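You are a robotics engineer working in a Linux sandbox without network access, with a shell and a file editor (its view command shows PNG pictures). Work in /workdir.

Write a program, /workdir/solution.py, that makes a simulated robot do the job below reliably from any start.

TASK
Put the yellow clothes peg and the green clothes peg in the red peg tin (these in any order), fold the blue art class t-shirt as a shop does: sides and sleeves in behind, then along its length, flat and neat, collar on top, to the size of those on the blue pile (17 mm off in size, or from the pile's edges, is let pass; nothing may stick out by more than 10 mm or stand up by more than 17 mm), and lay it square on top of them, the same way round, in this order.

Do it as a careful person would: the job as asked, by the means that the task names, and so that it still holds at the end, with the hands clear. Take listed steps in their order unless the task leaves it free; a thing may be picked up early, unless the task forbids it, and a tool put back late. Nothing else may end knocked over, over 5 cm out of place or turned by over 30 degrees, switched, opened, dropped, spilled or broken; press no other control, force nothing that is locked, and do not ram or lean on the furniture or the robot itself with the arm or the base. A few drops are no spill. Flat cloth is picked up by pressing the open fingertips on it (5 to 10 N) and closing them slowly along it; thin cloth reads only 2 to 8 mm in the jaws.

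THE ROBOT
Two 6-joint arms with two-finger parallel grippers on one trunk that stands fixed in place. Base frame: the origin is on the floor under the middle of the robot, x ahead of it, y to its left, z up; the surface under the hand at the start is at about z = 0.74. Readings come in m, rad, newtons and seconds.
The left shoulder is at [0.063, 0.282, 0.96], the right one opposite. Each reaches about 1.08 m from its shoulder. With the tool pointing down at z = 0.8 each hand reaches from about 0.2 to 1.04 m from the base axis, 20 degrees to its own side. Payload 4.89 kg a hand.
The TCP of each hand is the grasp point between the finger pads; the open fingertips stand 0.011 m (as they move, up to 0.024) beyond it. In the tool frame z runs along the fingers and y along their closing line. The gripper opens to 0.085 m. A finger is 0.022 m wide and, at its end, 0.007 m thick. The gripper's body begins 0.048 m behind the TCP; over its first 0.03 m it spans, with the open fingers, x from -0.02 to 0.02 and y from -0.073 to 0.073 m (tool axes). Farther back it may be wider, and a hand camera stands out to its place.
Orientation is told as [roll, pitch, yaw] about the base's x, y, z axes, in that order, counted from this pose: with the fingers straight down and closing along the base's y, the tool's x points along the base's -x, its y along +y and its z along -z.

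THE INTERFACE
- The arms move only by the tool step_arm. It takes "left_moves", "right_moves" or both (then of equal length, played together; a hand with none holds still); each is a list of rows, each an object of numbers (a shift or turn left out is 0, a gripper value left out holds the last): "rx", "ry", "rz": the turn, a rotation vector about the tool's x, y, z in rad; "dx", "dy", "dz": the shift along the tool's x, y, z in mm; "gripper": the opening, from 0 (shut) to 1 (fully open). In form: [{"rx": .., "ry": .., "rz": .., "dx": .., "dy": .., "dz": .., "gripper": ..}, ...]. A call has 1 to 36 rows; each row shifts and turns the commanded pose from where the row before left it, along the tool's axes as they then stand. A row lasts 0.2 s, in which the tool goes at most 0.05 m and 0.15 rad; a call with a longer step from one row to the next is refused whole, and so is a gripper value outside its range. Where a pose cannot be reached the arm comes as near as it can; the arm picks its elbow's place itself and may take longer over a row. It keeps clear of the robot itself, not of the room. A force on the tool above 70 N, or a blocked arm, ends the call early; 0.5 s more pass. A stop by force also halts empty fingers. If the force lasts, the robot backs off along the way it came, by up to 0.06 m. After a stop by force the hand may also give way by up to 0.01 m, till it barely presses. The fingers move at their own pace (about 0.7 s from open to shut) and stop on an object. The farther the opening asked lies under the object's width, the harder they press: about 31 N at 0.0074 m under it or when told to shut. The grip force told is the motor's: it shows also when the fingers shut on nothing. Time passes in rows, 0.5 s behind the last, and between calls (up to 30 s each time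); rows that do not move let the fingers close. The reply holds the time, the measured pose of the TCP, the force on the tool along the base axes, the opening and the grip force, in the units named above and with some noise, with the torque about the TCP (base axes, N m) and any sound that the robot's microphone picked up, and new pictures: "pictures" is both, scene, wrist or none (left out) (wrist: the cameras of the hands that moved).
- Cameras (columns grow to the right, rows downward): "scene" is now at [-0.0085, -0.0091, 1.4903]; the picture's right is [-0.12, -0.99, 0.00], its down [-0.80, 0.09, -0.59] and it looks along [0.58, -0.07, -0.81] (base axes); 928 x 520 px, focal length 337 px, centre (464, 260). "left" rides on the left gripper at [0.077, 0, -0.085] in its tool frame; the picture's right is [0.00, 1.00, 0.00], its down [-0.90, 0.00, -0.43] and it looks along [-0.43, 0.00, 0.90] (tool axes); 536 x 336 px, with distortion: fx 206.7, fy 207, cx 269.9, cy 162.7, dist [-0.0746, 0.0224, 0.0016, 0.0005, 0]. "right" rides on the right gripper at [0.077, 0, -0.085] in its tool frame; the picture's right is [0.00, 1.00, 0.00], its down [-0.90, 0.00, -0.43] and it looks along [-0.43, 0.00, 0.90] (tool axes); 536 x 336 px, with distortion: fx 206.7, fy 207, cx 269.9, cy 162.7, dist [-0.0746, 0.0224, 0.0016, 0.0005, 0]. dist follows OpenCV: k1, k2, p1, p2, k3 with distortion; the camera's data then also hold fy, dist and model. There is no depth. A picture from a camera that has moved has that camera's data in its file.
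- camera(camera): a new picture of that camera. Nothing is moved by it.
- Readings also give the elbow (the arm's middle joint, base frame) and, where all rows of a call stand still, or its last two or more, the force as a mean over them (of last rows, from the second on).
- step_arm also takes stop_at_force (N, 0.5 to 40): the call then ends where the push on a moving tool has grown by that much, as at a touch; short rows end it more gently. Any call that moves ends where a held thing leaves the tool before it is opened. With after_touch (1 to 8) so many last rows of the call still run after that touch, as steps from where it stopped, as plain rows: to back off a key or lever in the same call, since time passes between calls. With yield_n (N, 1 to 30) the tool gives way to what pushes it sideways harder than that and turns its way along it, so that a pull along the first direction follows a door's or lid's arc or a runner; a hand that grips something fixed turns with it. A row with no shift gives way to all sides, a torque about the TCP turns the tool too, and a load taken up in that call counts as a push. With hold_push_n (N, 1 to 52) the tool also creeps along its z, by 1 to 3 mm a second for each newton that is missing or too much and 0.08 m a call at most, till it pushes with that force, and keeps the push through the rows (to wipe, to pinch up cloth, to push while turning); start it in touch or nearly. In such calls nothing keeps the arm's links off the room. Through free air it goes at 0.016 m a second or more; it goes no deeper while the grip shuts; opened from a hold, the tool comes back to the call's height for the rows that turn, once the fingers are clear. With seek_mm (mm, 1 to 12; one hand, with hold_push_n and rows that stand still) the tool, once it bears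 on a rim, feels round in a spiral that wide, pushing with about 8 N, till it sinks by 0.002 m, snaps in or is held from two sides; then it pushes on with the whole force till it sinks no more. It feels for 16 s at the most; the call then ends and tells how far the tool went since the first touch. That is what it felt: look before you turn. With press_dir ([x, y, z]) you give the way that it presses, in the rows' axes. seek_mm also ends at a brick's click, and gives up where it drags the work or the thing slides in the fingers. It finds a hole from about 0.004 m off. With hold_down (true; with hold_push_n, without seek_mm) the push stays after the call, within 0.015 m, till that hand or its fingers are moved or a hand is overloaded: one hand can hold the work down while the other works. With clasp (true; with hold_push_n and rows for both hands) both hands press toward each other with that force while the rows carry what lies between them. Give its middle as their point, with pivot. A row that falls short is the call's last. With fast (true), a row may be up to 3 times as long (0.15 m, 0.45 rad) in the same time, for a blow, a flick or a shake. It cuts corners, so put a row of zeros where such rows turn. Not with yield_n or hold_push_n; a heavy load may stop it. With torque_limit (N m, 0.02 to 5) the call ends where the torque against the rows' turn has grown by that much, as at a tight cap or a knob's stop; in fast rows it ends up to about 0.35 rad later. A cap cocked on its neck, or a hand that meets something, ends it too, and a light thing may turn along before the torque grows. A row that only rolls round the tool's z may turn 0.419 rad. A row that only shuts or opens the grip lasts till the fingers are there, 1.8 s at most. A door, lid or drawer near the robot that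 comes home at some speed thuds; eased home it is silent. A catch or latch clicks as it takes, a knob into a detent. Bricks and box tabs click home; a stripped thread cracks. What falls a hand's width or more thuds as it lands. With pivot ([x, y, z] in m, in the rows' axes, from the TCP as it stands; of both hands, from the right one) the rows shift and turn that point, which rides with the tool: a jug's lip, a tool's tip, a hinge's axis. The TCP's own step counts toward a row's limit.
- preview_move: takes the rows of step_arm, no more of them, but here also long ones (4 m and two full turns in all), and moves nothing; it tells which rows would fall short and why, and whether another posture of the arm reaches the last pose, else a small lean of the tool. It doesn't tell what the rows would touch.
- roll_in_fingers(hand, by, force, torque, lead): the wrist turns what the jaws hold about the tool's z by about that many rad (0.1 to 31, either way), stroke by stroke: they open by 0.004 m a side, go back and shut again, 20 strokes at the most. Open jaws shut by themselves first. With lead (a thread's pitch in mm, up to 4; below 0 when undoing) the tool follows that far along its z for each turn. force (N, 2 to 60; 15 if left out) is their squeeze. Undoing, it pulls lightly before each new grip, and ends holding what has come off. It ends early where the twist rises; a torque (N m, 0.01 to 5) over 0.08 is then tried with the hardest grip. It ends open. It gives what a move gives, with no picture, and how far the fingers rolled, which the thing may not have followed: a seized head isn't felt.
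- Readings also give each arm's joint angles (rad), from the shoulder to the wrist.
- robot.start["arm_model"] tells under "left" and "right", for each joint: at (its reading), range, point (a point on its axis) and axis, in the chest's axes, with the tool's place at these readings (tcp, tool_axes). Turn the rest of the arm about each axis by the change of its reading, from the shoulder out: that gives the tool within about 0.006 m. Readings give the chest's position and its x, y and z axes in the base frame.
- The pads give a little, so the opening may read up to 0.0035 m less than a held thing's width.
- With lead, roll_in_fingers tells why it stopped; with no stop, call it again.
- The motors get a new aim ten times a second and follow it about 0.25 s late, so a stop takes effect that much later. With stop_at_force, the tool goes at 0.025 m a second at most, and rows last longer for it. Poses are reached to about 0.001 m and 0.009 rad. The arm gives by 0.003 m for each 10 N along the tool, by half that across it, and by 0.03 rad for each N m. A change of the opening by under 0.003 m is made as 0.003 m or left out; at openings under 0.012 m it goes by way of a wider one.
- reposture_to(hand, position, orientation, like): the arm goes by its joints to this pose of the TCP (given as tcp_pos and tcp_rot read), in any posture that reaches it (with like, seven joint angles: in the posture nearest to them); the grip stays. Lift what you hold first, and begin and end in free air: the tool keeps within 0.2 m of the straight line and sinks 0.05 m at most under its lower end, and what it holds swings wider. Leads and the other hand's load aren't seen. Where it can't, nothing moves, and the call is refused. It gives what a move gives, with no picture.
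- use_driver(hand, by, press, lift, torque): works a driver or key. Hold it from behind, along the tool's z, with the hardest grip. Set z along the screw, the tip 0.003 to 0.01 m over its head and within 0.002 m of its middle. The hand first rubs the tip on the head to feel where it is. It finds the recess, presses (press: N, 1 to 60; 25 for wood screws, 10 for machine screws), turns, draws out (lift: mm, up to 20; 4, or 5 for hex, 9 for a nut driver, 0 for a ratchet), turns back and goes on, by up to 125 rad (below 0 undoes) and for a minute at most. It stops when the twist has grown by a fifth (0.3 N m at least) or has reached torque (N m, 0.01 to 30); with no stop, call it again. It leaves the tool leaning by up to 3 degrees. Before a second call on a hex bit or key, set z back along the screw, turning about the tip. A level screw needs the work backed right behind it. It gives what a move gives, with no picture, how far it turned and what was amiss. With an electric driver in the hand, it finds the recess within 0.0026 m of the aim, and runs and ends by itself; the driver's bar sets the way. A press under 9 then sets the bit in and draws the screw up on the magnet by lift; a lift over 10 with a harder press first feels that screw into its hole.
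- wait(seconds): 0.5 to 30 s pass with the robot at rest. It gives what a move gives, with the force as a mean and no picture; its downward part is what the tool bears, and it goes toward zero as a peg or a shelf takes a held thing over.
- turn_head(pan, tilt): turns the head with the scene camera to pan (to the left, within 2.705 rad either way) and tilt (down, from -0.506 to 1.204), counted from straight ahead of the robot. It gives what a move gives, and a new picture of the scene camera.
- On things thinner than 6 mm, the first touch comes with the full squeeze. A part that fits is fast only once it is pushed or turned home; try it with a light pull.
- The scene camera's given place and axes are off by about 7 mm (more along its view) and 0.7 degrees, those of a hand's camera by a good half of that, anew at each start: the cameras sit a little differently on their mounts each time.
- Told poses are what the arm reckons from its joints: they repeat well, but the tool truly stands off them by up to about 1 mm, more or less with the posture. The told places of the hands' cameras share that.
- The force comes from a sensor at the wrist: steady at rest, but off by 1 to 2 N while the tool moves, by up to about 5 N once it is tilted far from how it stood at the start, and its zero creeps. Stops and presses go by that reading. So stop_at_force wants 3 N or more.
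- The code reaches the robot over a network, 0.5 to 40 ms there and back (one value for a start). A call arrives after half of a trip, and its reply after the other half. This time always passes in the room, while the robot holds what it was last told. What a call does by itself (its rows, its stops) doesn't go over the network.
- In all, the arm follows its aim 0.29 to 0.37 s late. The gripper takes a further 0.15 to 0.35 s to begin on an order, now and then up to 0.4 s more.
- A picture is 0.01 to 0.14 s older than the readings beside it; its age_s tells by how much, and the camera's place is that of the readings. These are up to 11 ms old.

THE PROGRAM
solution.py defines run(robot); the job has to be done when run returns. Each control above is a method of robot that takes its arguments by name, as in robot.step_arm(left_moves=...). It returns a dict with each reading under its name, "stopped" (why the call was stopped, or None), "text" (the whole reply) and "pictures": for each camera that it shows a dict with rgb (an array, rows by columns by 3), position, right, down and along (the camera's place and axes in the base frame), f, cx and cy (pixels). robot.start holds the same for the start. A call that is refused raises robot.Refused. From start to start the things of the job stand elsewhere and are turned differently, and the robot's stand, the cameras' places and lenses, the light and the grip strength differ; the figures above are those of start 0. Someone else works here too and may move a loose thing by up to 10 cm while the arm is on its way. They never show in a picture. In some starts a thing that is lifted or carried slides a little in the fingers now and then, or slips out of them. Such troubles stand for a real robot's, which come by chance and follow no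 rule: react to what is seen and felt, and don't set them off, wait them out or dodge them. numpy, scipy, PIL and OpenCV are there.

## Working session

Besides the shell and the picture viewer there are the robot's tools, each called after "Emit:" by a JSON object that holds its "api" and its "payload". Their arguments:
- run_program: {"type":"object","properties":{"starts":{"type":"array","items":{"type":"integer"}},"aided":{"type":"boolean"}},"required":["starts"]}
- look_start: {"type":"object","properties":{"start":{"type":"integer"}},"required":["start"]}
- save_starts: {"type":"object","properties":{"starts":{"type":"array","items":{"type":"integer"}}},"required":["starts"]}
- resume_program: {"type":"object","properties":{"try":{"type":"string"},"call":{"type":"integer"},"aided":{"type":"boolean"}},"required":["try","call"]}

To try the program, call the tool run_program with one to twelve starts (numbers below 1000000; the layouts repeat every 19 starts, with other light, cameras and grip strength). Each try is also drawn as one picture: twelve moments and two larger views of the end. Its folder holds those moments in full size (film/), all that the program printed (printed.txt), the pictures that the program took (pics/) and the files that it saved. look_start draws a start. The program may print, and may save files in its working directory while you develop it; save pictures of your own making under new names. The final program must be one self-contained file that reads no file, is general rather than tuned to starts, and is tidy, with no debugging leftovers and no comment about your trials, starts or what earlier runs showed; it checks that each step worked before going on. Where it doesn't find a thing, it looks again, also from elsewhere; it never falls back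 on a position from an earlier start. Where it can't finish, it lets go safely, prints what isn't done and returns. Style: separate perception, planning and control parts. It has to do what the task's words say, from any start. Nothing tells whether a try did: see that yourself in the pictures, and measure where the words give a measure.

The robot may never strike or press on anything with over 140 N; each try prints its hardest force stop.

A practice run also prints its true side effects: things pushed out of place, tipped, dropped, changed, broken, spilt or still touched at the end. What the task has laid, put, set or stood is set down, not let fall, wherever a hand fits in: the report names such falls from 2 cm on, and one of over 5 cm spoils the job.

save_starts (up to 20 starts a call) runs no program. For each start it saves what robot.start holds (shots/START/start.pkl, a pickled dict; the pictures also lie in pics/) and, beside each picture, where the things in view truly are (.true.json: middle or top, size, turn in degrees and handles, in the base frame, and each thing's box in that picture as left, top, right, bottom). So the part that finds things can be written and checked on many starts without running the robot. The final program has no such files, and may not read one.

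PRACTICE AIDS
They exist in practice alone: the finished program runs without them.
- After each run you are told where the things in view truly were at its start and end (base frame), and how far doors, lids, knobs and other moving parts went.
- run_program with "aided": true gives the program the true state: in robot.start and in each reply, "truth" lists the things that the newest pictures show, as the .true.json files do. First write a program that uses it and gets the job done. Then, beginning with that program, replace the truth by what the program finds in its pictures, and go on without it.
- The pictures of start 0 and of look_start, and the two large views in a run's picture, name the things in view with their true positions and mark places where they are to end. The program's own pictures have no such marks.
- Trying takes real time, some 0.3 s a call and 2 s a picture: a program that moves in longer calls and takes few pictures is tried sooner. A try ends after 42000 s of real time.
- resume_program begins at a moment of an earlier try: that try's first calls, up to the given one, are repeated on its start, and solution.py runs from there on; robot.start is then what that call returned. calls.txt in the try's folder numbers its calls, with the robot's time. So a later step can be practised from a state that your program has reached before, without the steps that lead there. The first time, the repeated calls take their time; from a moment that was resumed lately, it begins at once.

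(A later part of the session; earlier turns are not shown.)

View /workdir/runs/033_start1128/film.png

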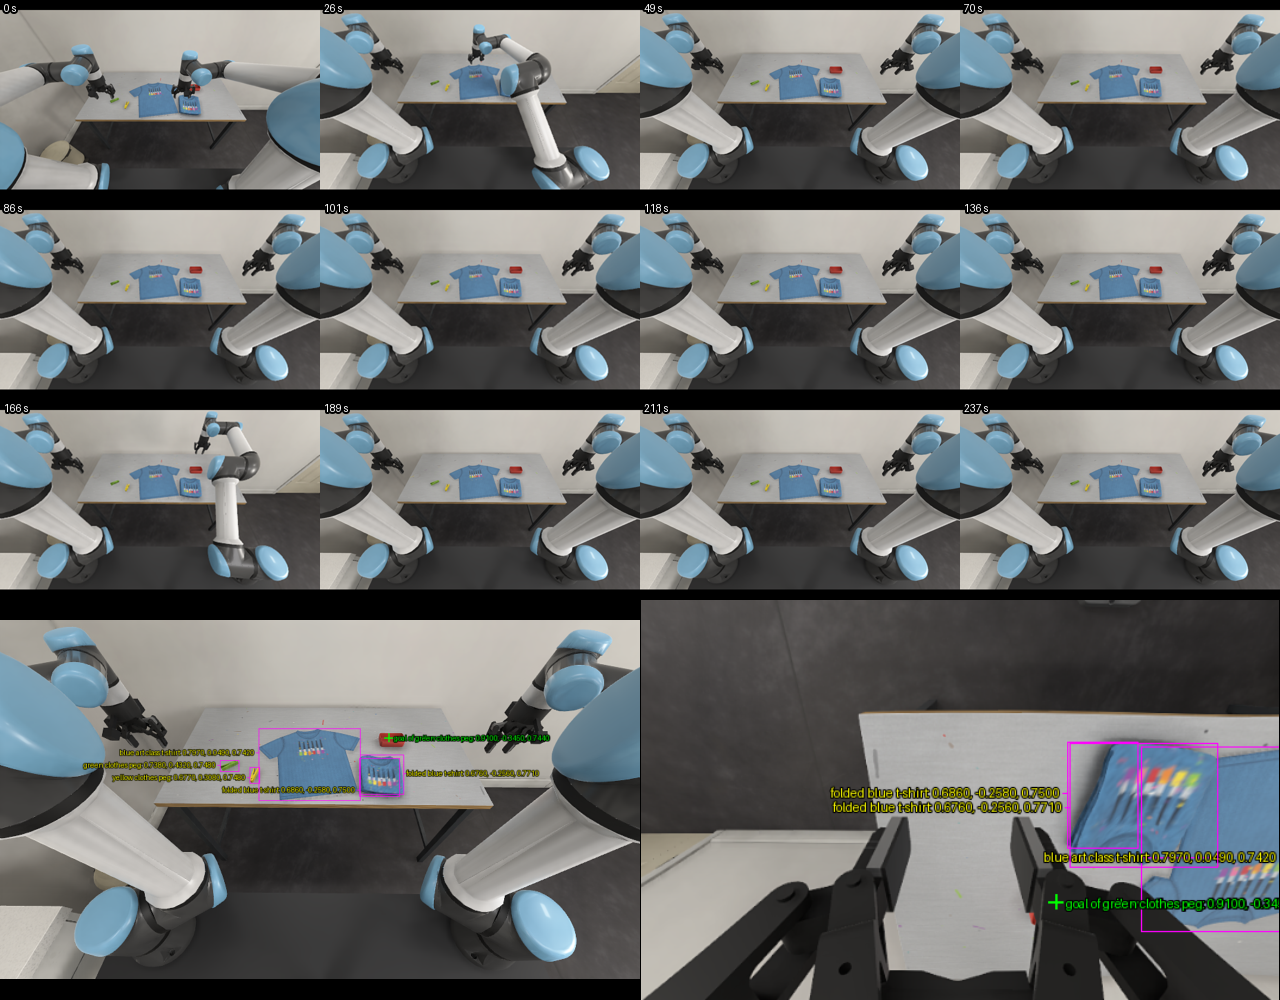

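```bash
cd /workdir && ls && wc -l src/*.py && cat src/5_job.py
```

```text
__pycache__
dev
pics
runs
shots
solution.py
src
start0
view
   83 src/1_geometry.py
  339 src/2_perception.py
  371 src/3_planning.py
  128 src/4_control.py
  290 src/5_job.py
 1211 total


# ======================================================================================
# The job
# ======================================================================================

PEGS = ("yellow", "green")
EDGE_TOLERANCE = 0.017


class Job:
    """The steps of the job, with what is known of the things on the table."""

    def __init__(self, robot):
        self.arms = Arms(robot)
        self.shirt = self.pile = self.tin = None
        self.footprints = []

    # ---- Finding things

    def search(self, finder, name):
        for view in self.arms.lookouts():
            place = finder(view)
            if place:
                return place
        raise Trouble(f"the {name} is nowhere to be seen")

    def locate(self, name, guess, finder, measurer):
        """Measure a thing where it is thought to be; failing that, search and look from farther off."""
        for farther in (0.0, 0.0, 0.05, 0.1):
            found = measurer(guess or self.search(finder, name), farther)
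            if found:
                return found
            guess = None
        raise Trouble(f"the {name} cannot be made out")

    def locate_shirt(self, guess):
        def measurer(body, farther):
            body = body.shifted(up=TABLE + CLOTH - body.middle[2])
            return measure_shirt([self.arms.look(side, body.at(0.16 * SIGN[side]), body.heading, 0.37 + farther)
                                  for side in SIDES], body)

        self.shirt = self.locate("open t-shirt", guess, lambda view: find_shirts(view)[0], measurer)
        self.footprints += self.shirt.places()

    def views_of_pile(self, pile, distance):
        return [self.arms.look("right", pile.middle, pile.heading + np.pi / 2, distance, aside)
                for aside in (0.06, -0.06)]

    def locate_pile(self, guess):
        def measurer(pile, farther):
            views = self.views_of_pile(pile, 0.36 + farther)
            pile = measure_pile(views, pile)
            return pile and (pile, table_edge(views[1], pile))

        self.pile, edge = self.locate("pile", guess, lambda view: find_shirts(view)[1], measurer)
        self.footprints += [self.pile, edge]

    def look_into_tin(self):
        """Find the tin anew; tells where in it each peg lies, or None."""
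        def measurer(tin, farther):
            view = self.arms.look("right", tin.middle, tin.heading + np.pi / 2, 0.24 + farther)
            tin = find_tin(view)
            return tin and (tin, {colour: peg_in_tin(view, colour, tin) for colour in PEGS})

        self.tin, pegs = self.locate("tin", self.tin, find_tin, measurer)
        self.footprints.append(self.tin)
        return pegs

    def survey(self):
        """Find the shirt and the pile, and calibrate the hands' cameras on the shirt's print."""
        body = self.search(lambda view: find_shirts(view)[0], "open t-shirt")
        pattern = Place(body.at(0.08, up=CLOTH), body.heading, 0.2, 0.24)
        for side in SIDES:
            outward = heading_of(pattern.middle - ARM_BASE[side])
            views = [self.arms.look(side, pattern.middle, outward + deg(yaw), distance, aside)
                     for yaw, distance, aside in ((-80, 0.34, 0.08), (0, 0.24, 0.0), (80, 0.34, 0.08))]
            self.arms.mounts[side] = calibrate([view.picture for view in views], pattern)
        self.locate_shirt(body)
        self.locate_pile(None)

    def table(self):
        """The part of the table that has been seen: from its near edge to where things lay."""
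        known = bounds(np.vstack([place.rim() for place in self.footprints]), 0.0)
        return known.shifted(up=TABLE - known.middle[2])

    def resting(self, peg):
        """A peg's place, at the height of whatever it lies on."""
        beneath = [thing.middle[2] for thing in (self.pile, *self.shirt.places()) if thing.distance(peg.middle) < 0]
        return peg.shifted(up=max([TABLE] + beneath) - peg.middle[2])

    # ---- The pegs

    def pick_peg(self, side, colour, peg):
        """Take a peg, checking its place on the way down.  Gives the stance, or None if it fails."""
        arms, stance = self.arms, stance_at(side, peg)
        if stance is None:
            return None
        arms.travel(stance.pose(0.11, PEG_OPENING))
        for look in range(6):
            seen = find_peg(arms.view(side), colour, stance.place.middle[2] + PEG_HEIGHT * 0.8)
            if seen is None:
                return None
            error, stance = seen.apart(stance.place), stance.moved_to(self.resting(seen))
            if slack(stance.pose(0.03)) < 0:
                return None
            arms.move([stance.pose(0.03 if error < 0.03 else 0.07)])
            if look and error < 0.004:
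                break
        if arms.lower(stance.pose()) < 0.006:
            arms.set_grip(0.0, side)
            if arms.held(side) > HOLDS_PEG:
                return stance
        arms.set_grip(PEG_OPENING, side)
        return None

    def carry_peg(self, stance):
        """Bring the held peg to above a stance; tells whether it is still in the hand."""
        arms = self.arms
        for _ in range(3):
            arrived = arms.play(carrying_path(arms.poses(), stance, [self.pile, self.tin]))
            arms.pause()
            if arms.held(stance.side) < HOLDS_PEG:
                arms.set_grip(PEG_OPENING, stance.side)
                return False
            if arrived:
                return True
        raise Trouble("the way of the peg is blocked")

    def release_peg(self, side):
        arms = self.arms
        arms.set_grip(max(arms.held(side) + 0.0065, 0.02), side)
        arms.move([raised(arms.poses([side]), 0.06)], 0.02)

    def relay_peg(self, colour, peg, others):
        """Have the left hand set a peg within reach of the right.  Gives its new place, or None."""
        hold = self.pick_peg("left", colour, peg)
        if hold is None:
            return None
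        stance = relay_stance(hold, self.table(), [self.pile, self.tin, *self.shirt.places(), *others], self.tin)
        if not self.carry_peg(stance):
            return None
        self.arms.lower(stance.pose())
        self.release_peg("left")
        return stance.place

    def set_peg_in_tin(self, colour, hold, in_tin):
        """Lower the held peg into the tin, where the fingers clear its walls, and set it to one side."""
        arms = self.arms
        for _ in range(4):
            others = [spot for other, spot in in_tin.items() if other != colour and spot is not None]
            aside = -np.sign(self.tin.local(others[0])[1]) if others else 1.0
            entry_height, final_height = (PEG_HEIGHT + 0.002, PEG_HEIGHT - 0.005) if others else (0.004, 0.0)
            entry = tin_stance(hold, self.tin, aside * 0.003)
            if not self.carry_peg(entry):
                return
            view = arms.view("right")
            if tin_is_there(view, self.tin):
                height = arms.poses()["right"].tcp[2] - entry.pose()["right"].tcp[2] + entry.place.middle[2]
                peg = find_peg(view, colour, height + PEG_HEIGHT)
                slid = self.tin.local(peg.middle)[0] if peg else 0.0
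                entry = entry.moved_to(Place(entry.place.middle - slid * self.tin.ahead, self.tin.heading))
                slot = entry.moved_to(Place(entry.place.middle + aside * 0.0065 * self.tin.left, self.tin.heading))
                if arms.lower(entry.pose(entry_height)) < 0.007:
                    arms.move([slot.pose(entry_height + 0.001)], 0.004)
                    arms.lower(slot.pose(final_height))
                    self.release_peg("right")
                    return
            in_tin = self.look_into_tin()
        raise Trouble("the peg does not go into the tin")

    def put_pegs_away(self):
        for _ in range(10):
            in_tin = self.look_into_tin()
            loose = {colour: self.resting(self.search(lambda view: find_peg(view, colour), f"{colour} peg"))
                     for colour in PEGS if in_tin[colour] is None}
            if not loose:
                return
            self.footprints += loose.values()
            colour = min(loose, key=lambda colour: np.linalg.norm(loose[colour].middle - ARM_BASE["right"]))
            peg = loose.pop(colour)
            if stance_at("right", peg.shifted(0.02)) is None or stance_at("right", peg.shifted(-0.02)) is None:
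                peg = self.relay_peg(colour, peg, loose.values())
            hold = peg and self.pick_peg("right", colour, peg)
            if hold:
                self.set_peg_in_tin(colour, hold, in_tin)
        raise Trouble("the pegs cannot be got into the tin")

    # ---- The t-shirt

    def pinch(self, fold, least):
        """Pinch up the cloth for a fold; if a hand gets too little, let go again and tell so."""
        arms, poses = self.arms, fold.pinch()
        arms.move([raised(poses, 0.02, fold.opening)])
        arms.move([poses], 0.008)
        if arms.pinch_cloth(fold.opening) and arms.held(*SIDES) > least:
            return True
        arms.set_grip(fold.opening, *SIDES)
        return False

    def move_cloth(self, goals, step):
        self.arms.move(goals, step)
        if self.arms.held(*SIDES) < HOLDS_CLOTH:
            raise Trouble("the t-shirt slipped out of a hand")

    def fold_sides(self):
        """Fold the sides and sleeves in behind; gives the place where the strip should lie."""
        for _ in range(3):
            self.locate_shirt(self.shirt.body)
            fold = SideFold(self.shirt, self.pile)
            strip = place_strip(fold, self.table(), self.pile, [self.pile, self.tin])
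            self.arms.travel(raised(fold.pinch(), 0.09, fold.opening))
            if shirt_is_there(self.arms.view("right"), self.shirt.body) and self.pinch(fold, HOLDS_CLOTH):
                self.move_cloth(fold.lift(strip), 0.04)
                self.move_cloth(fold.lay(strip), 0.023)
                self.arms.move(fold.leave(strip), 0.035)
                return strip
        raise Trouble("the open t-shirt cannot be pinched up")

    def locate_strip(self, guess):
        guess = guess.shifted(up=TABLE + 2 * CLOTH - guess.middle[2])
        for side in ("right", "left"):
            strip = measure_cloth([self.arms.look(side, guess.middle, guess.heading + np.pi / 2, 0.38)], guess, 0.03)
            if strip:
                return strip
        raise Trouble("the sides of the t-shirt did not fold in straight")

    def pinch_strip(self, strip):
        """Pinch up all layers of the strip, with a wider bite each time that a hand misses some."""
        *narrower, widest = (LengthFold(strip, self.pile, opening) for opening in LengthFold.OPENINGS)
        self.arms.travel(raised(narrower[0].pinch(), 0.11, narrower[0].opening))
        for fold in narrower:
            if self.pinch(fold, HOLDS_LAYERS):
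                return fold
        return widest if self.pinch(widest, HOLDS_CLOTH) else None

    def fold_onto_pile(self, strip):
        """Fold the strip along its length while laying it on the pile."""
        for _ in range(2):
            self.locate_pile(self.pile)
            strip = self.locate_strip(strip)
            fold = self.pinch_strip(strip)
            if fold:
                self.move_cloth(fold.lift(), 0.035)
                self.move_cloth(fold.carry(), 0.04)
                self.move_cloth(fold.lay(), 0.022)
                self.arms.move(fold.leave(), 0.02)
                return
        raise Trouble("the strip of the t-shirt cannot be pinched up")

    def touch_up(self, path, step):
        self.arms.travel(raised(path[0], 0.06, path[0]["right"].grip))
        self.arms.move(path, step)

    def square_up(self):
        """Pat the shirt flat, nudge in what overhangs, and check its edges against the pile's."""
        pile = self.pile
        for rounds_left in (2, 1, 0):
            self.touch_up(patting_path(pile), 0.047)
            outline = trace_outline(self.arms.look("right", pile.middle, pile.heading + np.pi / 2, 0.38), pile)
            nudges = nudging_path(pile, outline)
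            if not (nudges and rounds_left):
                break
            self.touch_up(nudges, 0.02)
        if measure_height(self.views_of_pile(pile, 0.38), pile) < pile.middle[2] + CLOTH / 2:
            raise Trouble("the t-shirt has not come onto the pile")
        if misfit(outline, pile) > EDGE_TOLERANCE:
            raise Trouble("the t-shirt does not lie square on the pile")

    def fold_shirt(self):
        self.fold_onto_pile(self.fold_sides())
        self.square_up()


def run(robot):
    job = Job(robot)
    to_do = {"put the pegs in the tin": job.put_pegs_away, "fold the t-shirt and lay it on the pile": job.fold_shirt}
    try:
        job.survey()
        for name, step in list(to_do.items()):
            step()
            del to_do[name]
        job.arms.travel({})
        print("Done: the pegs are in the tin and the t-shirt lies folded on the pile.")
    except (Trouble, robot.Refused) as trouble:
        print(f"Stopped, as {trouble}.  Not done: {'; '.join(to_do) or 'take the hands away'}.")
        try:
            job.arms.let_go()
        except (Trouble, robot.Refused) as further:
            print(f"The hands could not be taken away, as {further}.")
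```

```bash
cd /workdir && cat src/1_geometry.py src/3_planning.py
```

```text
"""Put the two clothes pegs in their tin, fold the t-shirt and lay it on the pile.

The shirt is folded in two moves of both hands.  Pinched along its left fold line, it is
lifted and laid down in a Z, which tucks both sides in behind.  The strip that this leaves
is pinched across its middle, so that it hangs doubled, and is laid collar up on the pile.

Lengths are in metres and angles in radians, in the robot's base frame.
"""
import itertools
from collections import namedtuple

import cv2
import numpy as np
from scipy.optimize import least_squares
from scipy.spatial.transform import Rotation

# ======================================================================================
# Geometry
# ======================================================================================

SIDES = ("left", "right")
TABLE = 0.74
UP = np.array([0.0, 0.0, 1.0])
FINGERS_DOWN = np.diag([-1.0, 1.0, -1.0])
deg = np.radians

Pose = namedtuple("Pose", "tcp axes grip", defaults=(None,))


class Trouble(Exception):
    """A step of the job cannot be done."""


def rotation(vector):
    return Rotation.from_rotvec(vector).as_matrix()


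def direction(heading):
    return np.array([np.cos(heading), np.sin(heading), 0.0])


def heading_of(vector):
    return np.arctan2(vector[1], vector[0])


class Place:
    """A level rectangle: its middle, the heading of its length, and its size."""

    def __init__(self, middle, heading=0.0, length=0.0, width=0.0):
        self.middle = np.array(middle, float)
        self.heading, self.length, self.width = heading, length, width
        self.ahead, self.left = direction(heading), direction(heading + np.pi / 2)

    def at(self, ahead=0.0, left=0.0, up=0.0):
        ahead, left, up = (np.asarray(x, float)[..., None] for x in (ahead, left, up))
        return self.middle + ahead * self.ahead + left * self.left + up * UP

    def local(self, points):
        offset = np.asarray(points) - self.middle
        return offset @ self.ahead, offset @ self.left

    def shifted(self, ahead=0.0, left=0.0, up=0.0):
        return Place(self.at(ahead, left, up), self.heading, self.length, self.width)

    def toward(self, other, share):
        return Place(self.middle + share * (other.middle - self.middle),
                     self.heading + share * (other.heading - self.heading))

    def rim(self, count=2):
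        """Points round the rectangle, so many to a side."""
        run, end = np.linspace(-0.5, 0.5, count), np.full(count, 0.5)
        return self.at(np.r_[run, run, end, -end] * self.length, np.r_[end, -end, run, run] * self.width)

    def distance(self, points):
        """How far points lie outside the rectangle, seen from above (below 0: inside)."""
        ahead, left = self.local(points)
        ahead, left = abs(ahead) - self.length / 2, abs(left) - self.width / 2
        return np.where((ahead > 0) & (left > 0), np.hypot(ahead, left), np.maximum(ahead, left))

    def apart(self, other):
        return np.linalg.norm((self.middle - other.middle)[:2])


# ======================================================================================
# Planning: where the arms have room
# ======================================================================================

SIGN = {"left": 1, "right": -1}
ARM_BASE = {side: np.array([0.06, 0.42 * SIGN[side], 0.96]) for side in SIDES}
UPPER_ARM, FOREARM, WRIST_OFFSET, WRIST_LINK, HAND_LENGTH = 0.425, 0.392, 0.134, 0.1, 0.242
FINGERTIP, FINGER_WIDTH, WIDE_OPEN = 0.024, 0.022, 0.085
HAND_CAMERA = np.array([0.077, 0.0, -0.085])
STAND_EDGE = np.array([0.17, 0.797])  # x and z of the front edge of the robot's stand
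PARKED = {side: Pose(np.array([0.55, 0.55 * SIGN[side], 1.03]), FINGERS_DOWN) for side in SIDES}

Arm = namedtuple("Arm", "starts ends radii roll room")


def arm_model(side, pose):
    """An arm's links as capsules, the roll of its wrist, and the room that it has on its own."""
    base, tcp, (x, y, z) = ARM_BASE[side], pose.tcp, pose.axes.T
    wrist = tcp - HAND_LENGTH * z
    sidestep = np.arcsin(min(1.0, WRIST_OFFSET / np.linalg.norm((wrist - base)[:2])))
    swing = heading_of(wrist - base) + SIGN[side] * sidestep
    outward, across = direction(swing), direction(swing + np.pi / 2)
    inward = -SIGN[side] * across
    link = np.cross(z, across)
    bend = np.linalg.norm(link)
    link /= bend
    knuckle = wrist - WRIST_LINK * link
    forearm_end = knuckle - WRIST_OFFSET * inward
    out, up = (knuckle - base) @ outward, (knuckle - base) @ UP
    span = np.hypot(out, up)
    cosine = (UPPER_ARM ** 2 + span ** 2 - FOREARM ** 2) / (2 * UPPER_ARM * span)
    rise = np.arctan2(up, out) + np.arccos(np.clip(cosine, -1, 1))
    elbow = base + UPPER_ARM * (np.cos(rise) * outward + np.sin(rise) * UP)
    roll = np.arctan2(-y @ link, -x @ link)
    starts, ends, radii = map(np.array, zip(
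        (base + 0.04 * inward, base + 0.158 * inward, 0.06),
        (base + 0.138 * inward, elbow + 0.138 * inward, 0.05),
        (elbow + 0.027 * inward, elbow + 0.147 * inward, 0.055),
        (elbow, forearm_end, 0.04),
        (forearm_end - 0.013 * inward, knuckle, 0.04),
        (knuckle - 0.01 * link, wrist + 0.01 * link, 0.04),
        (wrist - 0.02 * z, tcp - 0.09 * z, 0.042),
        (tcp - 0.065 * z - 0.045 * y, tcp - 0.065 * z + 0.045 * y, 0.022),
        (tcp - 0.05 * z, tcp + 0.012 * z, 0.014),
        (tcp - 0.09 * z + 0.03 * x, tcp - 0.09 * z + 0.08 * x, 0.02)))
    room = min(UPPER_ARM + FOREARM - span,
               0.12 * (deg(168) - abs(roll)),
               0.2 * (bend - 0.3),
               np.linalg.norm((forearm_end - base)[:2]) - 0.145 - 0.2 * max(0.0, 1.03 - forearm_end[2]),
               np.linalg.norm(np.maximum(knuckle[::2] - STAND_EDGE, 0)) - 0.075)
    return Arm(starts, ends, radii, roll, room)


def gap(first, second):
    """The least distance between two arms."""
    one, two = (first.ends - first.starts)[:, None], (second.ends - second.starts)[None]
    offset = first.starts[:, None] - second.starts[None]
    a, b, c, e, f = ((p * q).sum(-1) for p, q in ((one, one), (one, two), (one, offset), (two, two), (two, offset)))
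    s = np.clip((b * f - c * e) / np.maximum(a * e - b * b, 1e-12), 0, 1)
    t = np.clip((b * s + f) / e, 0, 1)
    s = np.clip((b * t - c) / a, 0, 1)
    distances = np.linalg.norm(offset + s[..., None] * one - t[..., None] * two, axis=-1)
    return (distances - first.radii[:, None] - second.radii[None]).min()


def slack(poses):
    """The room that the arms have to spare in these poses, a hand that is left out being parked."""
    left, right = (arm_model(side, poses.get(side, PARKED[side])) for side in SIDES)
    return min(left.room, right.room, gap(left, right) - 0.05)


def turn_between(side, start, goal):
    """The swing of the fingers and the spin about them from pose to pose, the way the wrist can go."""
    axis = np.cross(start.axes[:, 2], goal.axes[:, 2])
    sine = np.linalg.norm(axis)
    swing = axis / max(sine, 1e-9) * np.arctan2(sine, start.axes[:, 2] @ goal.axes[:, 2])
    spin = heading_of(((rotation(swing) @ start.axes).T @ goal.axes)[:, 0])
    unwinding = arm_model(side, start).roll - arm_model(side, goal).roll
    return swing, spin + 2 * np.pi * np.round((unwinding - spin) / (2 * np.pi))


def interpolate(start, goals, step=0.047, turn=0.135):
    """A path in even steps from the hands' poses through some goals, each of them {side: Pose}."""
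    path = []
    for goal in goals:
        moves = {side: (pose.tcp - start[side].tcp, *turn_between(side, start[side], pose))
                 for side, pose in goal.items()}
        count = int(max(max(np.linalg.norm(shift) / step, np.hypot(np.linalg.norm(swing), spin) / turn)
                        for shift, swing, spin in moves.values())) + 1
        path += [{side: Pose(start[side].tcp + share * shift,
                             rotation(share * swing) @ start[side].axes @ rotation(share * spin * UP), goal[side].grip)
                  for side, (shift, swing, spin) in moves.items()} for share in np.arange(1, count + 1) / count]
        start = goal
    return path


def route(start, goal):
    """The paths, to be run in turn, of the simplest way through free air that leaves the arms room."""
    left, right = ({side: goal[side]} for side in SIDES)
    ways = ([goal], [left, right], [right, left],
            [{"right": PARKED["right"]}, left, right], [{"left": PARKED["left"]}, right, left], [PARKED, goal])
    enough = min(0.0, slack(start), slack(goal)) - 0.002
    tried = []
    for way in ways:
        now, paths, room = start, [], np.inf
        for leg in way:
            paths.append(interpolate(now, [leg]))
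            room = min(room, *(slack({**now, **poses}) for poses in paths[-1]))
            now = {**now, **leg}
        if room > enough:
            return paths
        tried.append((room, paths))
    return max(tried, key=lambda attempt: attempt[0])[1]


def viewpoint(side, target, yaw, distance, aside=0.0):
    """The most upright pose from which a hand's camera sees a point clear of the fingers."""
    hinge = direction(heading_of(target - ARM_BASE[side]) - np.pi / 2)
    for tilt, turned in itertools.product(deg(np.arange(0, 61, 10)), (0, np.pi)):
        sight = rotation(tilt * hinge) @ rotation((yaw + turned) * UP) @ FINGERS_DOWN
        axes = sight @ rotation((0, deg(8), 0))
        camera = target - distance * sight[:, 2] + aside * direction(yaw + np.pi / 2)
        pose = Pose(camera - axes @ HAND_CAMERA, axes)
        if slack({side: pose}) > 0.015:
            return pose
    raise Trouble(f"the {side} hand has no view of {np.round(target, 2)}")


def fingers_at(tip, line, lean=0.0, roll=0.0, grip=None):
    """The pose with the fingertips on a point and the jaws closing across a line of that heading.

    The fingers point along the line by `lean`, and to its right by `roll`."""
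    rolled = rotation(-roll * direction(line))
    axes = rolled @ rotation(-lean * direction(line + np.pi / 2)) @ rotation(line * UP) @ FINGERS_DOWN
    middle = tip + FINGER_WIDTH / 2 * abs(np.sin(lean)) * rolled[:, 2]
    return Pose(middle - FINGERTIP * axes[:, 2], axes, grip)


def raised(poses, up, grip=None):
    return {side: Pose(pose.tcp + up * UP, pose.axes, grip) for side, pose in poses.items()}


# ======================================================================================
# Planning: the pegs
# ======================================================================================

PEG_OPENING = 0.05


class Stance(namedtuple("Stance", "side place lean roll")):
    """How a hand stands to hold a peg that lies on a place."""

    def pose(self, up=0.0, grip=None):
        tip = self.place.at(up=up + (0.003 if self.lean else 0.005))
        return {self.side: fingers_at(tip, self.place.heading, self.lean, self.roll, grip)}

    def moved_to(self, place):
        turn = (place.heading - self.place.heading + np.pi / 2) % np.pi - np.pi / 2
        return self._replace(place=Place(place.middle, self.place.heading + turn))


def stance_at(side, place, leans=deg((0, 12, -12, 24, -24)), rolls=(0.0,)):
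    """The most upright stance of a hand at a peg's place, or None if it is out of reach."""
    for roll, lean in itertools.product(rolls, leans):
        stances = [Stance(side, Place(place.middle, place.heading + turned), lean, roll) for turned in (0, np.pi)]
        for stance in sorted(stances, key=lambda stance: abs(arm_model(side, stance.pose()[side]).roll)):
            if min(slack(stance.pose(up)) for up in (0.0, 0.1)) > 0.015:
                return stance
    return None


def tin_stance(hold, tin, aside):
    """The right hand's stance for setting its peg lengthwise on the tin's floor, off the middle."""
    floor = tin.shifted(left=aside, up=TIN_FLOOR - TIN_HEIGHT)
    stance = stance_at("right", floor, [hold.lean], deg((0, 10, -10, 20, -20)))
    if stance is None:
        raise Trouble("the tin is out of reach")
    return stance


def relay_stance(hold, table, things, tin):
    """Where the left hand can set its peg down for the right: a free spot on the way to the tin."""
    spots = chart(table, 0.02).reshape(-1, 3)
    clearance = np.min([thing.distance(spots) for thing in things], axis=0)
    spots = spots[(clearance > 0.06) & (table.distance(spots) < -0.035)]
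    way = np.linalg.norm(spots - hold.place.middle, axis=1) + 0.7 * np.linalg.norm(spots - tin.middle, axis=1)
    for leans, spot in itertools.product(deg([[0], [24]]), spots[np.argsort(way)]):
        place = Place(spot, heading_of(spot - ARM_BASE["right"]))
        stance = stance_at("right", place.shifted(0.015), leans) and stance_at("left", place, [hold.lean])
        if stance:
            return stance
    raise Trouble("there is no free spot that both hands reach")


def carrying_path(start, stance, things):
    """A path to above a stance that keeps the peg low, rising only over things in the way."""
    side = stance.side
    floor = stance.pose()[side].tcp[2] - stance.place.middle[2]
    goals = []
    for poses in interpolate(start, [stance.pose()], step=0.03):
        tcp, axes, _ = poses[side]
        tops = [thing.middle[2] + 0.018 - max(0.0, thing.distance(tcp) - 0.08) for thing in things]
        goals.append({side: Pose(np.r_[tcp[:2], floor + max(TABLE + 0.03, *tops)], axes)})
    first = raised({side: start[side]}, goals[0][side].tcp[2] - start[side].tcp[2])
    return interpolate(start, [first] + goals, turn=0.14)


# ======================================================================================
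# Planning: the folds
# ======================================================================================

class SideFold:
    """Pinch the open shirt along its left fold line, lift it, and lay it in a Z as a strip.

    The hanging right side touches down first and is covered by the middle.  The left side,
    hanging behind the middle, ends up under it too."""

    BULGE = 0.01  # what the rounded folds add to the width

    def __init__(self, shirt, pile):
        width = pile.width - self.BULGE
        self.opening = 0.034
        self.length, self.width = shirt.body.length, width
        self.line = shirt.body.shifted(left=width / 2 + 0.002, up=TABLE - shirt.body.middle[2])
        self.hanging = width / 2 + 0.002 + shirt.sleeves
        self.flap = self.hanging - width

    def hands(self, line, left=0.0, up=0.0, roll=0.0, grip=None):
        """Poses at the shoulder and the hem, counted from a line and rolled by some degrees."""
        holds = {"left": (self.length / 2 - 0.053, deg(25)), "right": (0.02 - self.length / 2, 0.0)}
        return {side: fingers_at(line.at(ahead, left, up), line.heading, lean, deg(roll), grip)
                for side, (ahead, lean) in holds.items()}

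    def pinch(self):
        return self.hands(self.line, up=0.002, grip=self.opening)

    def lift(self, strip):
        end = strip.shifted(left=self.flap + 0.025 - self.width / 2)
        return [self.hands(self.line.toward(end, way), -0.05 * np.sin(np.pi * rise), (self.hanging + 0.004) * rise)
                for rise, way in ((0.12, 0.0), (0.3, 0.2), (0.5, 0.5), (0.7, 0.8), (0.85, 0.95), (1.0, 1.0))]

    def lay(self, strip):
        width, flap, right_edge = self.width, self.flap, strip.shifted(left=-self.width / 2)
        return [self.hands(right_edge, *stage) for stage in (
            (flap - 0.015, self.hanging - 0.029), (0.3 * flap, width + 0.36 * flap), (-0.02, width - 0.004),
            (0.16 * width, 0.914 * width, 9), (0.4 * width, 0.67 * width, 25), (0.54 * width, 0.4 * width, 45),
            (width - 0.066, 0.052, 52), (width - 0.036, 0.027, 54), (width - 0.014, 0.009, 54))]

    def leave(self, strip):
        return [self.hands(strip.shifted(left=self.width / 2), *stage, grip=0.016) for stage in (
            (-0.01, 0.014, 54), (-0.01, 0.014, 54), (0.019, 0.018, 54), (0.044, 0.09, 30), (0.014, 0.22, 0))]


class LengthFold:
    """Pinch the strip across its middle, let it hang doubled, and lay it on the pile.

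    While it hangs, the hands lean further apart, which keeps the sleeves from swinging out.
    The pinch lies at a slight slant, as the overlapping sides make the halves settle askew."""

    OPENINGS = (0.048, 0.058, 0.066)
    SPREAD = 0.036  # from the strip's middle line to each hand
    BEND = 0.005  # the length that the rounded fold takes up
    SLANT, LEAN, MORE_LEAN = deg((-0.8, 28, 16))
    ROLL_LEEWAY = range(-30, 25, 2)  # in degrees

    def __init__(self, strip, pile, opening=OPENINGS[0]):
        self.opening = opening
        middle = strip.at(strip.length / 2 - pile.length - self.BEND, up=TABLE - strip.middle[2])
        self.line = Place(middle, strip.heading + self.SLANT)
        self.end = pile.shifted(0.44 * opening - pile.length / 2)

    def hands(self, place, ahead=0.0, up=0.0, roll=0.0, hanging=0.0, grip=None):
        """Poses counted from a place and rolled by some degrees, or as near that as the arms have room for."""
        tried = []
        for change in sorted(self.ROLL_LEEWAY, key=abs):
            poses = {side: fingers_at(place.at(ahead, sign * self.SPREAD, up), place.heading - sign * np.pi / 2,
                                      self.LEAN + hanging * self.MORE_LEAN, -sign * deg(roll + change), grip)
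                     for side, sign in SIGN.items()}
            tried.append((slack(poses), poses))
            if tried[-1][0] > 0 or not roll:
                break
        return max(tried, key=lambda attempt: attempt[0])[1]

    def pinch(self):
        return self.hands(self.line, up=0.004, grip=self.opening)

    def lift(self):
        return [self.hands(self.line, *stage) for stage in (
            (0.02, 0.04, 5, 0.1), (0.08, 0.12, 25, 0.6), (0.13, 0.2, 40, 1), (0.13, 0.28, 40, 1))]

    def reach(self):
        """How far over the pile to hold the hanging shirt: at its far edge, or as near it as the arms get."""
        def room(ahead):
            return min(0.0, slack(self.hands(self.end, ahead, 0.24, 40, 1)))

        return max(np.arange(0.228, 0.14, -0.005), key=room)

    def carry(self):
        start, end = self.line.shifted(0.13, up=0.28), self.end.shifted(self.reach(), up=0.24)
        return [self.hands(start.toward(end, share), 0, 0, 40, 1) for share in np.linspace(0, 1, 9)[1:]]

    def lay(self):
        reach = self.reach()
        return [self.hands(self.end, min(ahead, reach), *stage) for ahead, *stage in (
            (0.224, 0.192, 38, 1), (0.163, 0.155, 32, 1), (0.085, 0.095, 24, 1), (0.024, 0.045, 17, 0.4),
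            (0.001, 0.02, 15), (0.001, 0.014, 15))]

    def leave(self):
        return [self.hands(self.end, *stage, grip=0.028) for stage in (
            *3 * [(-0.008, 0.016, 15)], (-0.022, 0.055, 15), (-0.025, 0.12, 5))]


def fold_stages(fold, strip, pile):
    """The poses of both folds that decide whether the arms have room for a strip's place."""
    yield from fold.leave(strip)[2:]
    yield from fold.lay(strip)[::2]
    yield from fold.lift(strip)[1::2]
    second = LengthFold(strip, pile)
    yield second.pinch()
    yield from second.lift()


def place_strip(fold, table, pile, things):
    """Where on the table to lay the strip: near the shirt, where the arms have room for both folds."""
    def best_of(headings, area, cell, best):
        options = []
        for heading, middle in itertools.product(headings, chart(area, cell).reshape(-1, 3)):
            strip = Place(middle, heading, fold.length, fold.width)
            rim = strip.rim(12)
            if table.distance(rim).max() < 0.01 and min(thing.distance(rim).min() for thing in things) > 0.04:
                options.append((0.03 * strip.apart(fold.line) + 0.01 * abs(heading - deg(50)), strip))
        for cost, strip in sorted(options, key=lambda option: option[0]):
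            score = 0.03 - cost
            for poses in fold_stages(fold, strip, pile):
                score = min(score, slack(poses) - cost)
                if score <= best[0]:
                    break
            else:
                best = (score, strip)
        return best

    score, strip = best_of(deg(np.arange(20, 71, 10)), table, 0.02, (-0.05, None))
    if strip:
        around = Place(strip.middle, 0.0, 0.045, 0.045)
        score, strip = best_of(strip.heading + deg((-5, 0, 5)), around, 0.005, (score, strip))
    if score < -0.025:
        raise Trouble("there is no room to fold the t-shirt")
    return strip


def fingers_over(pile, ahead, left, up):
    return {"right": fingers_at(pile.at(ahead, left, up), pile.heading + np.pi / 2, grip=0.03)}


def patting_path(pile):
    """Poses for patting down a shirt on the pile: round its folds, then its thicker middle."""
    side, end = pile.width / 2 - 0.034, pile.length / 2 - 0.042
    folds = [(0.05, side), (-0.01, side), (-end, side), (-end, 0.0), (-end, -side), (-0.01, -side), (0.05, -side)]
    middle = [(-0.025, 0.0), (0.025, 0.03), (0.06, 0.0), (0.025, -0.03), (0.015, 0.0)]
    return [fingers_over(pile, ahead, left, up) for spots, depth in ((folds, 0.012), (middle, 0.015))
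            for ahead, left in spots for up in (0.05, depth, depth, 0.05)]


def nudging_path(pile, outline):
    """Poses for nudging in the sides of a shirt wherever its outline overhangs the pile."""
    ahead, left = pile.local(outline)
    spots = [(station, sign) for sign in (1, -1) for station in (0.075, 0.015, -0.05)
             if np.any((abs(ahead - station) < 0.035) & (sign * left > pile.width / 2 + 0.007))]
    nudge = ((0.045, 0.06), (0.045, 0.004), (-0.002, 0.004), (-0.002, 0.004), (0.01, 0.006), (0.025, 0.06))
    return [fingers_over(pile, station, sign * (pile.width / 2 + out), up)
            for station, sign in spots for out, up in nudge]
```

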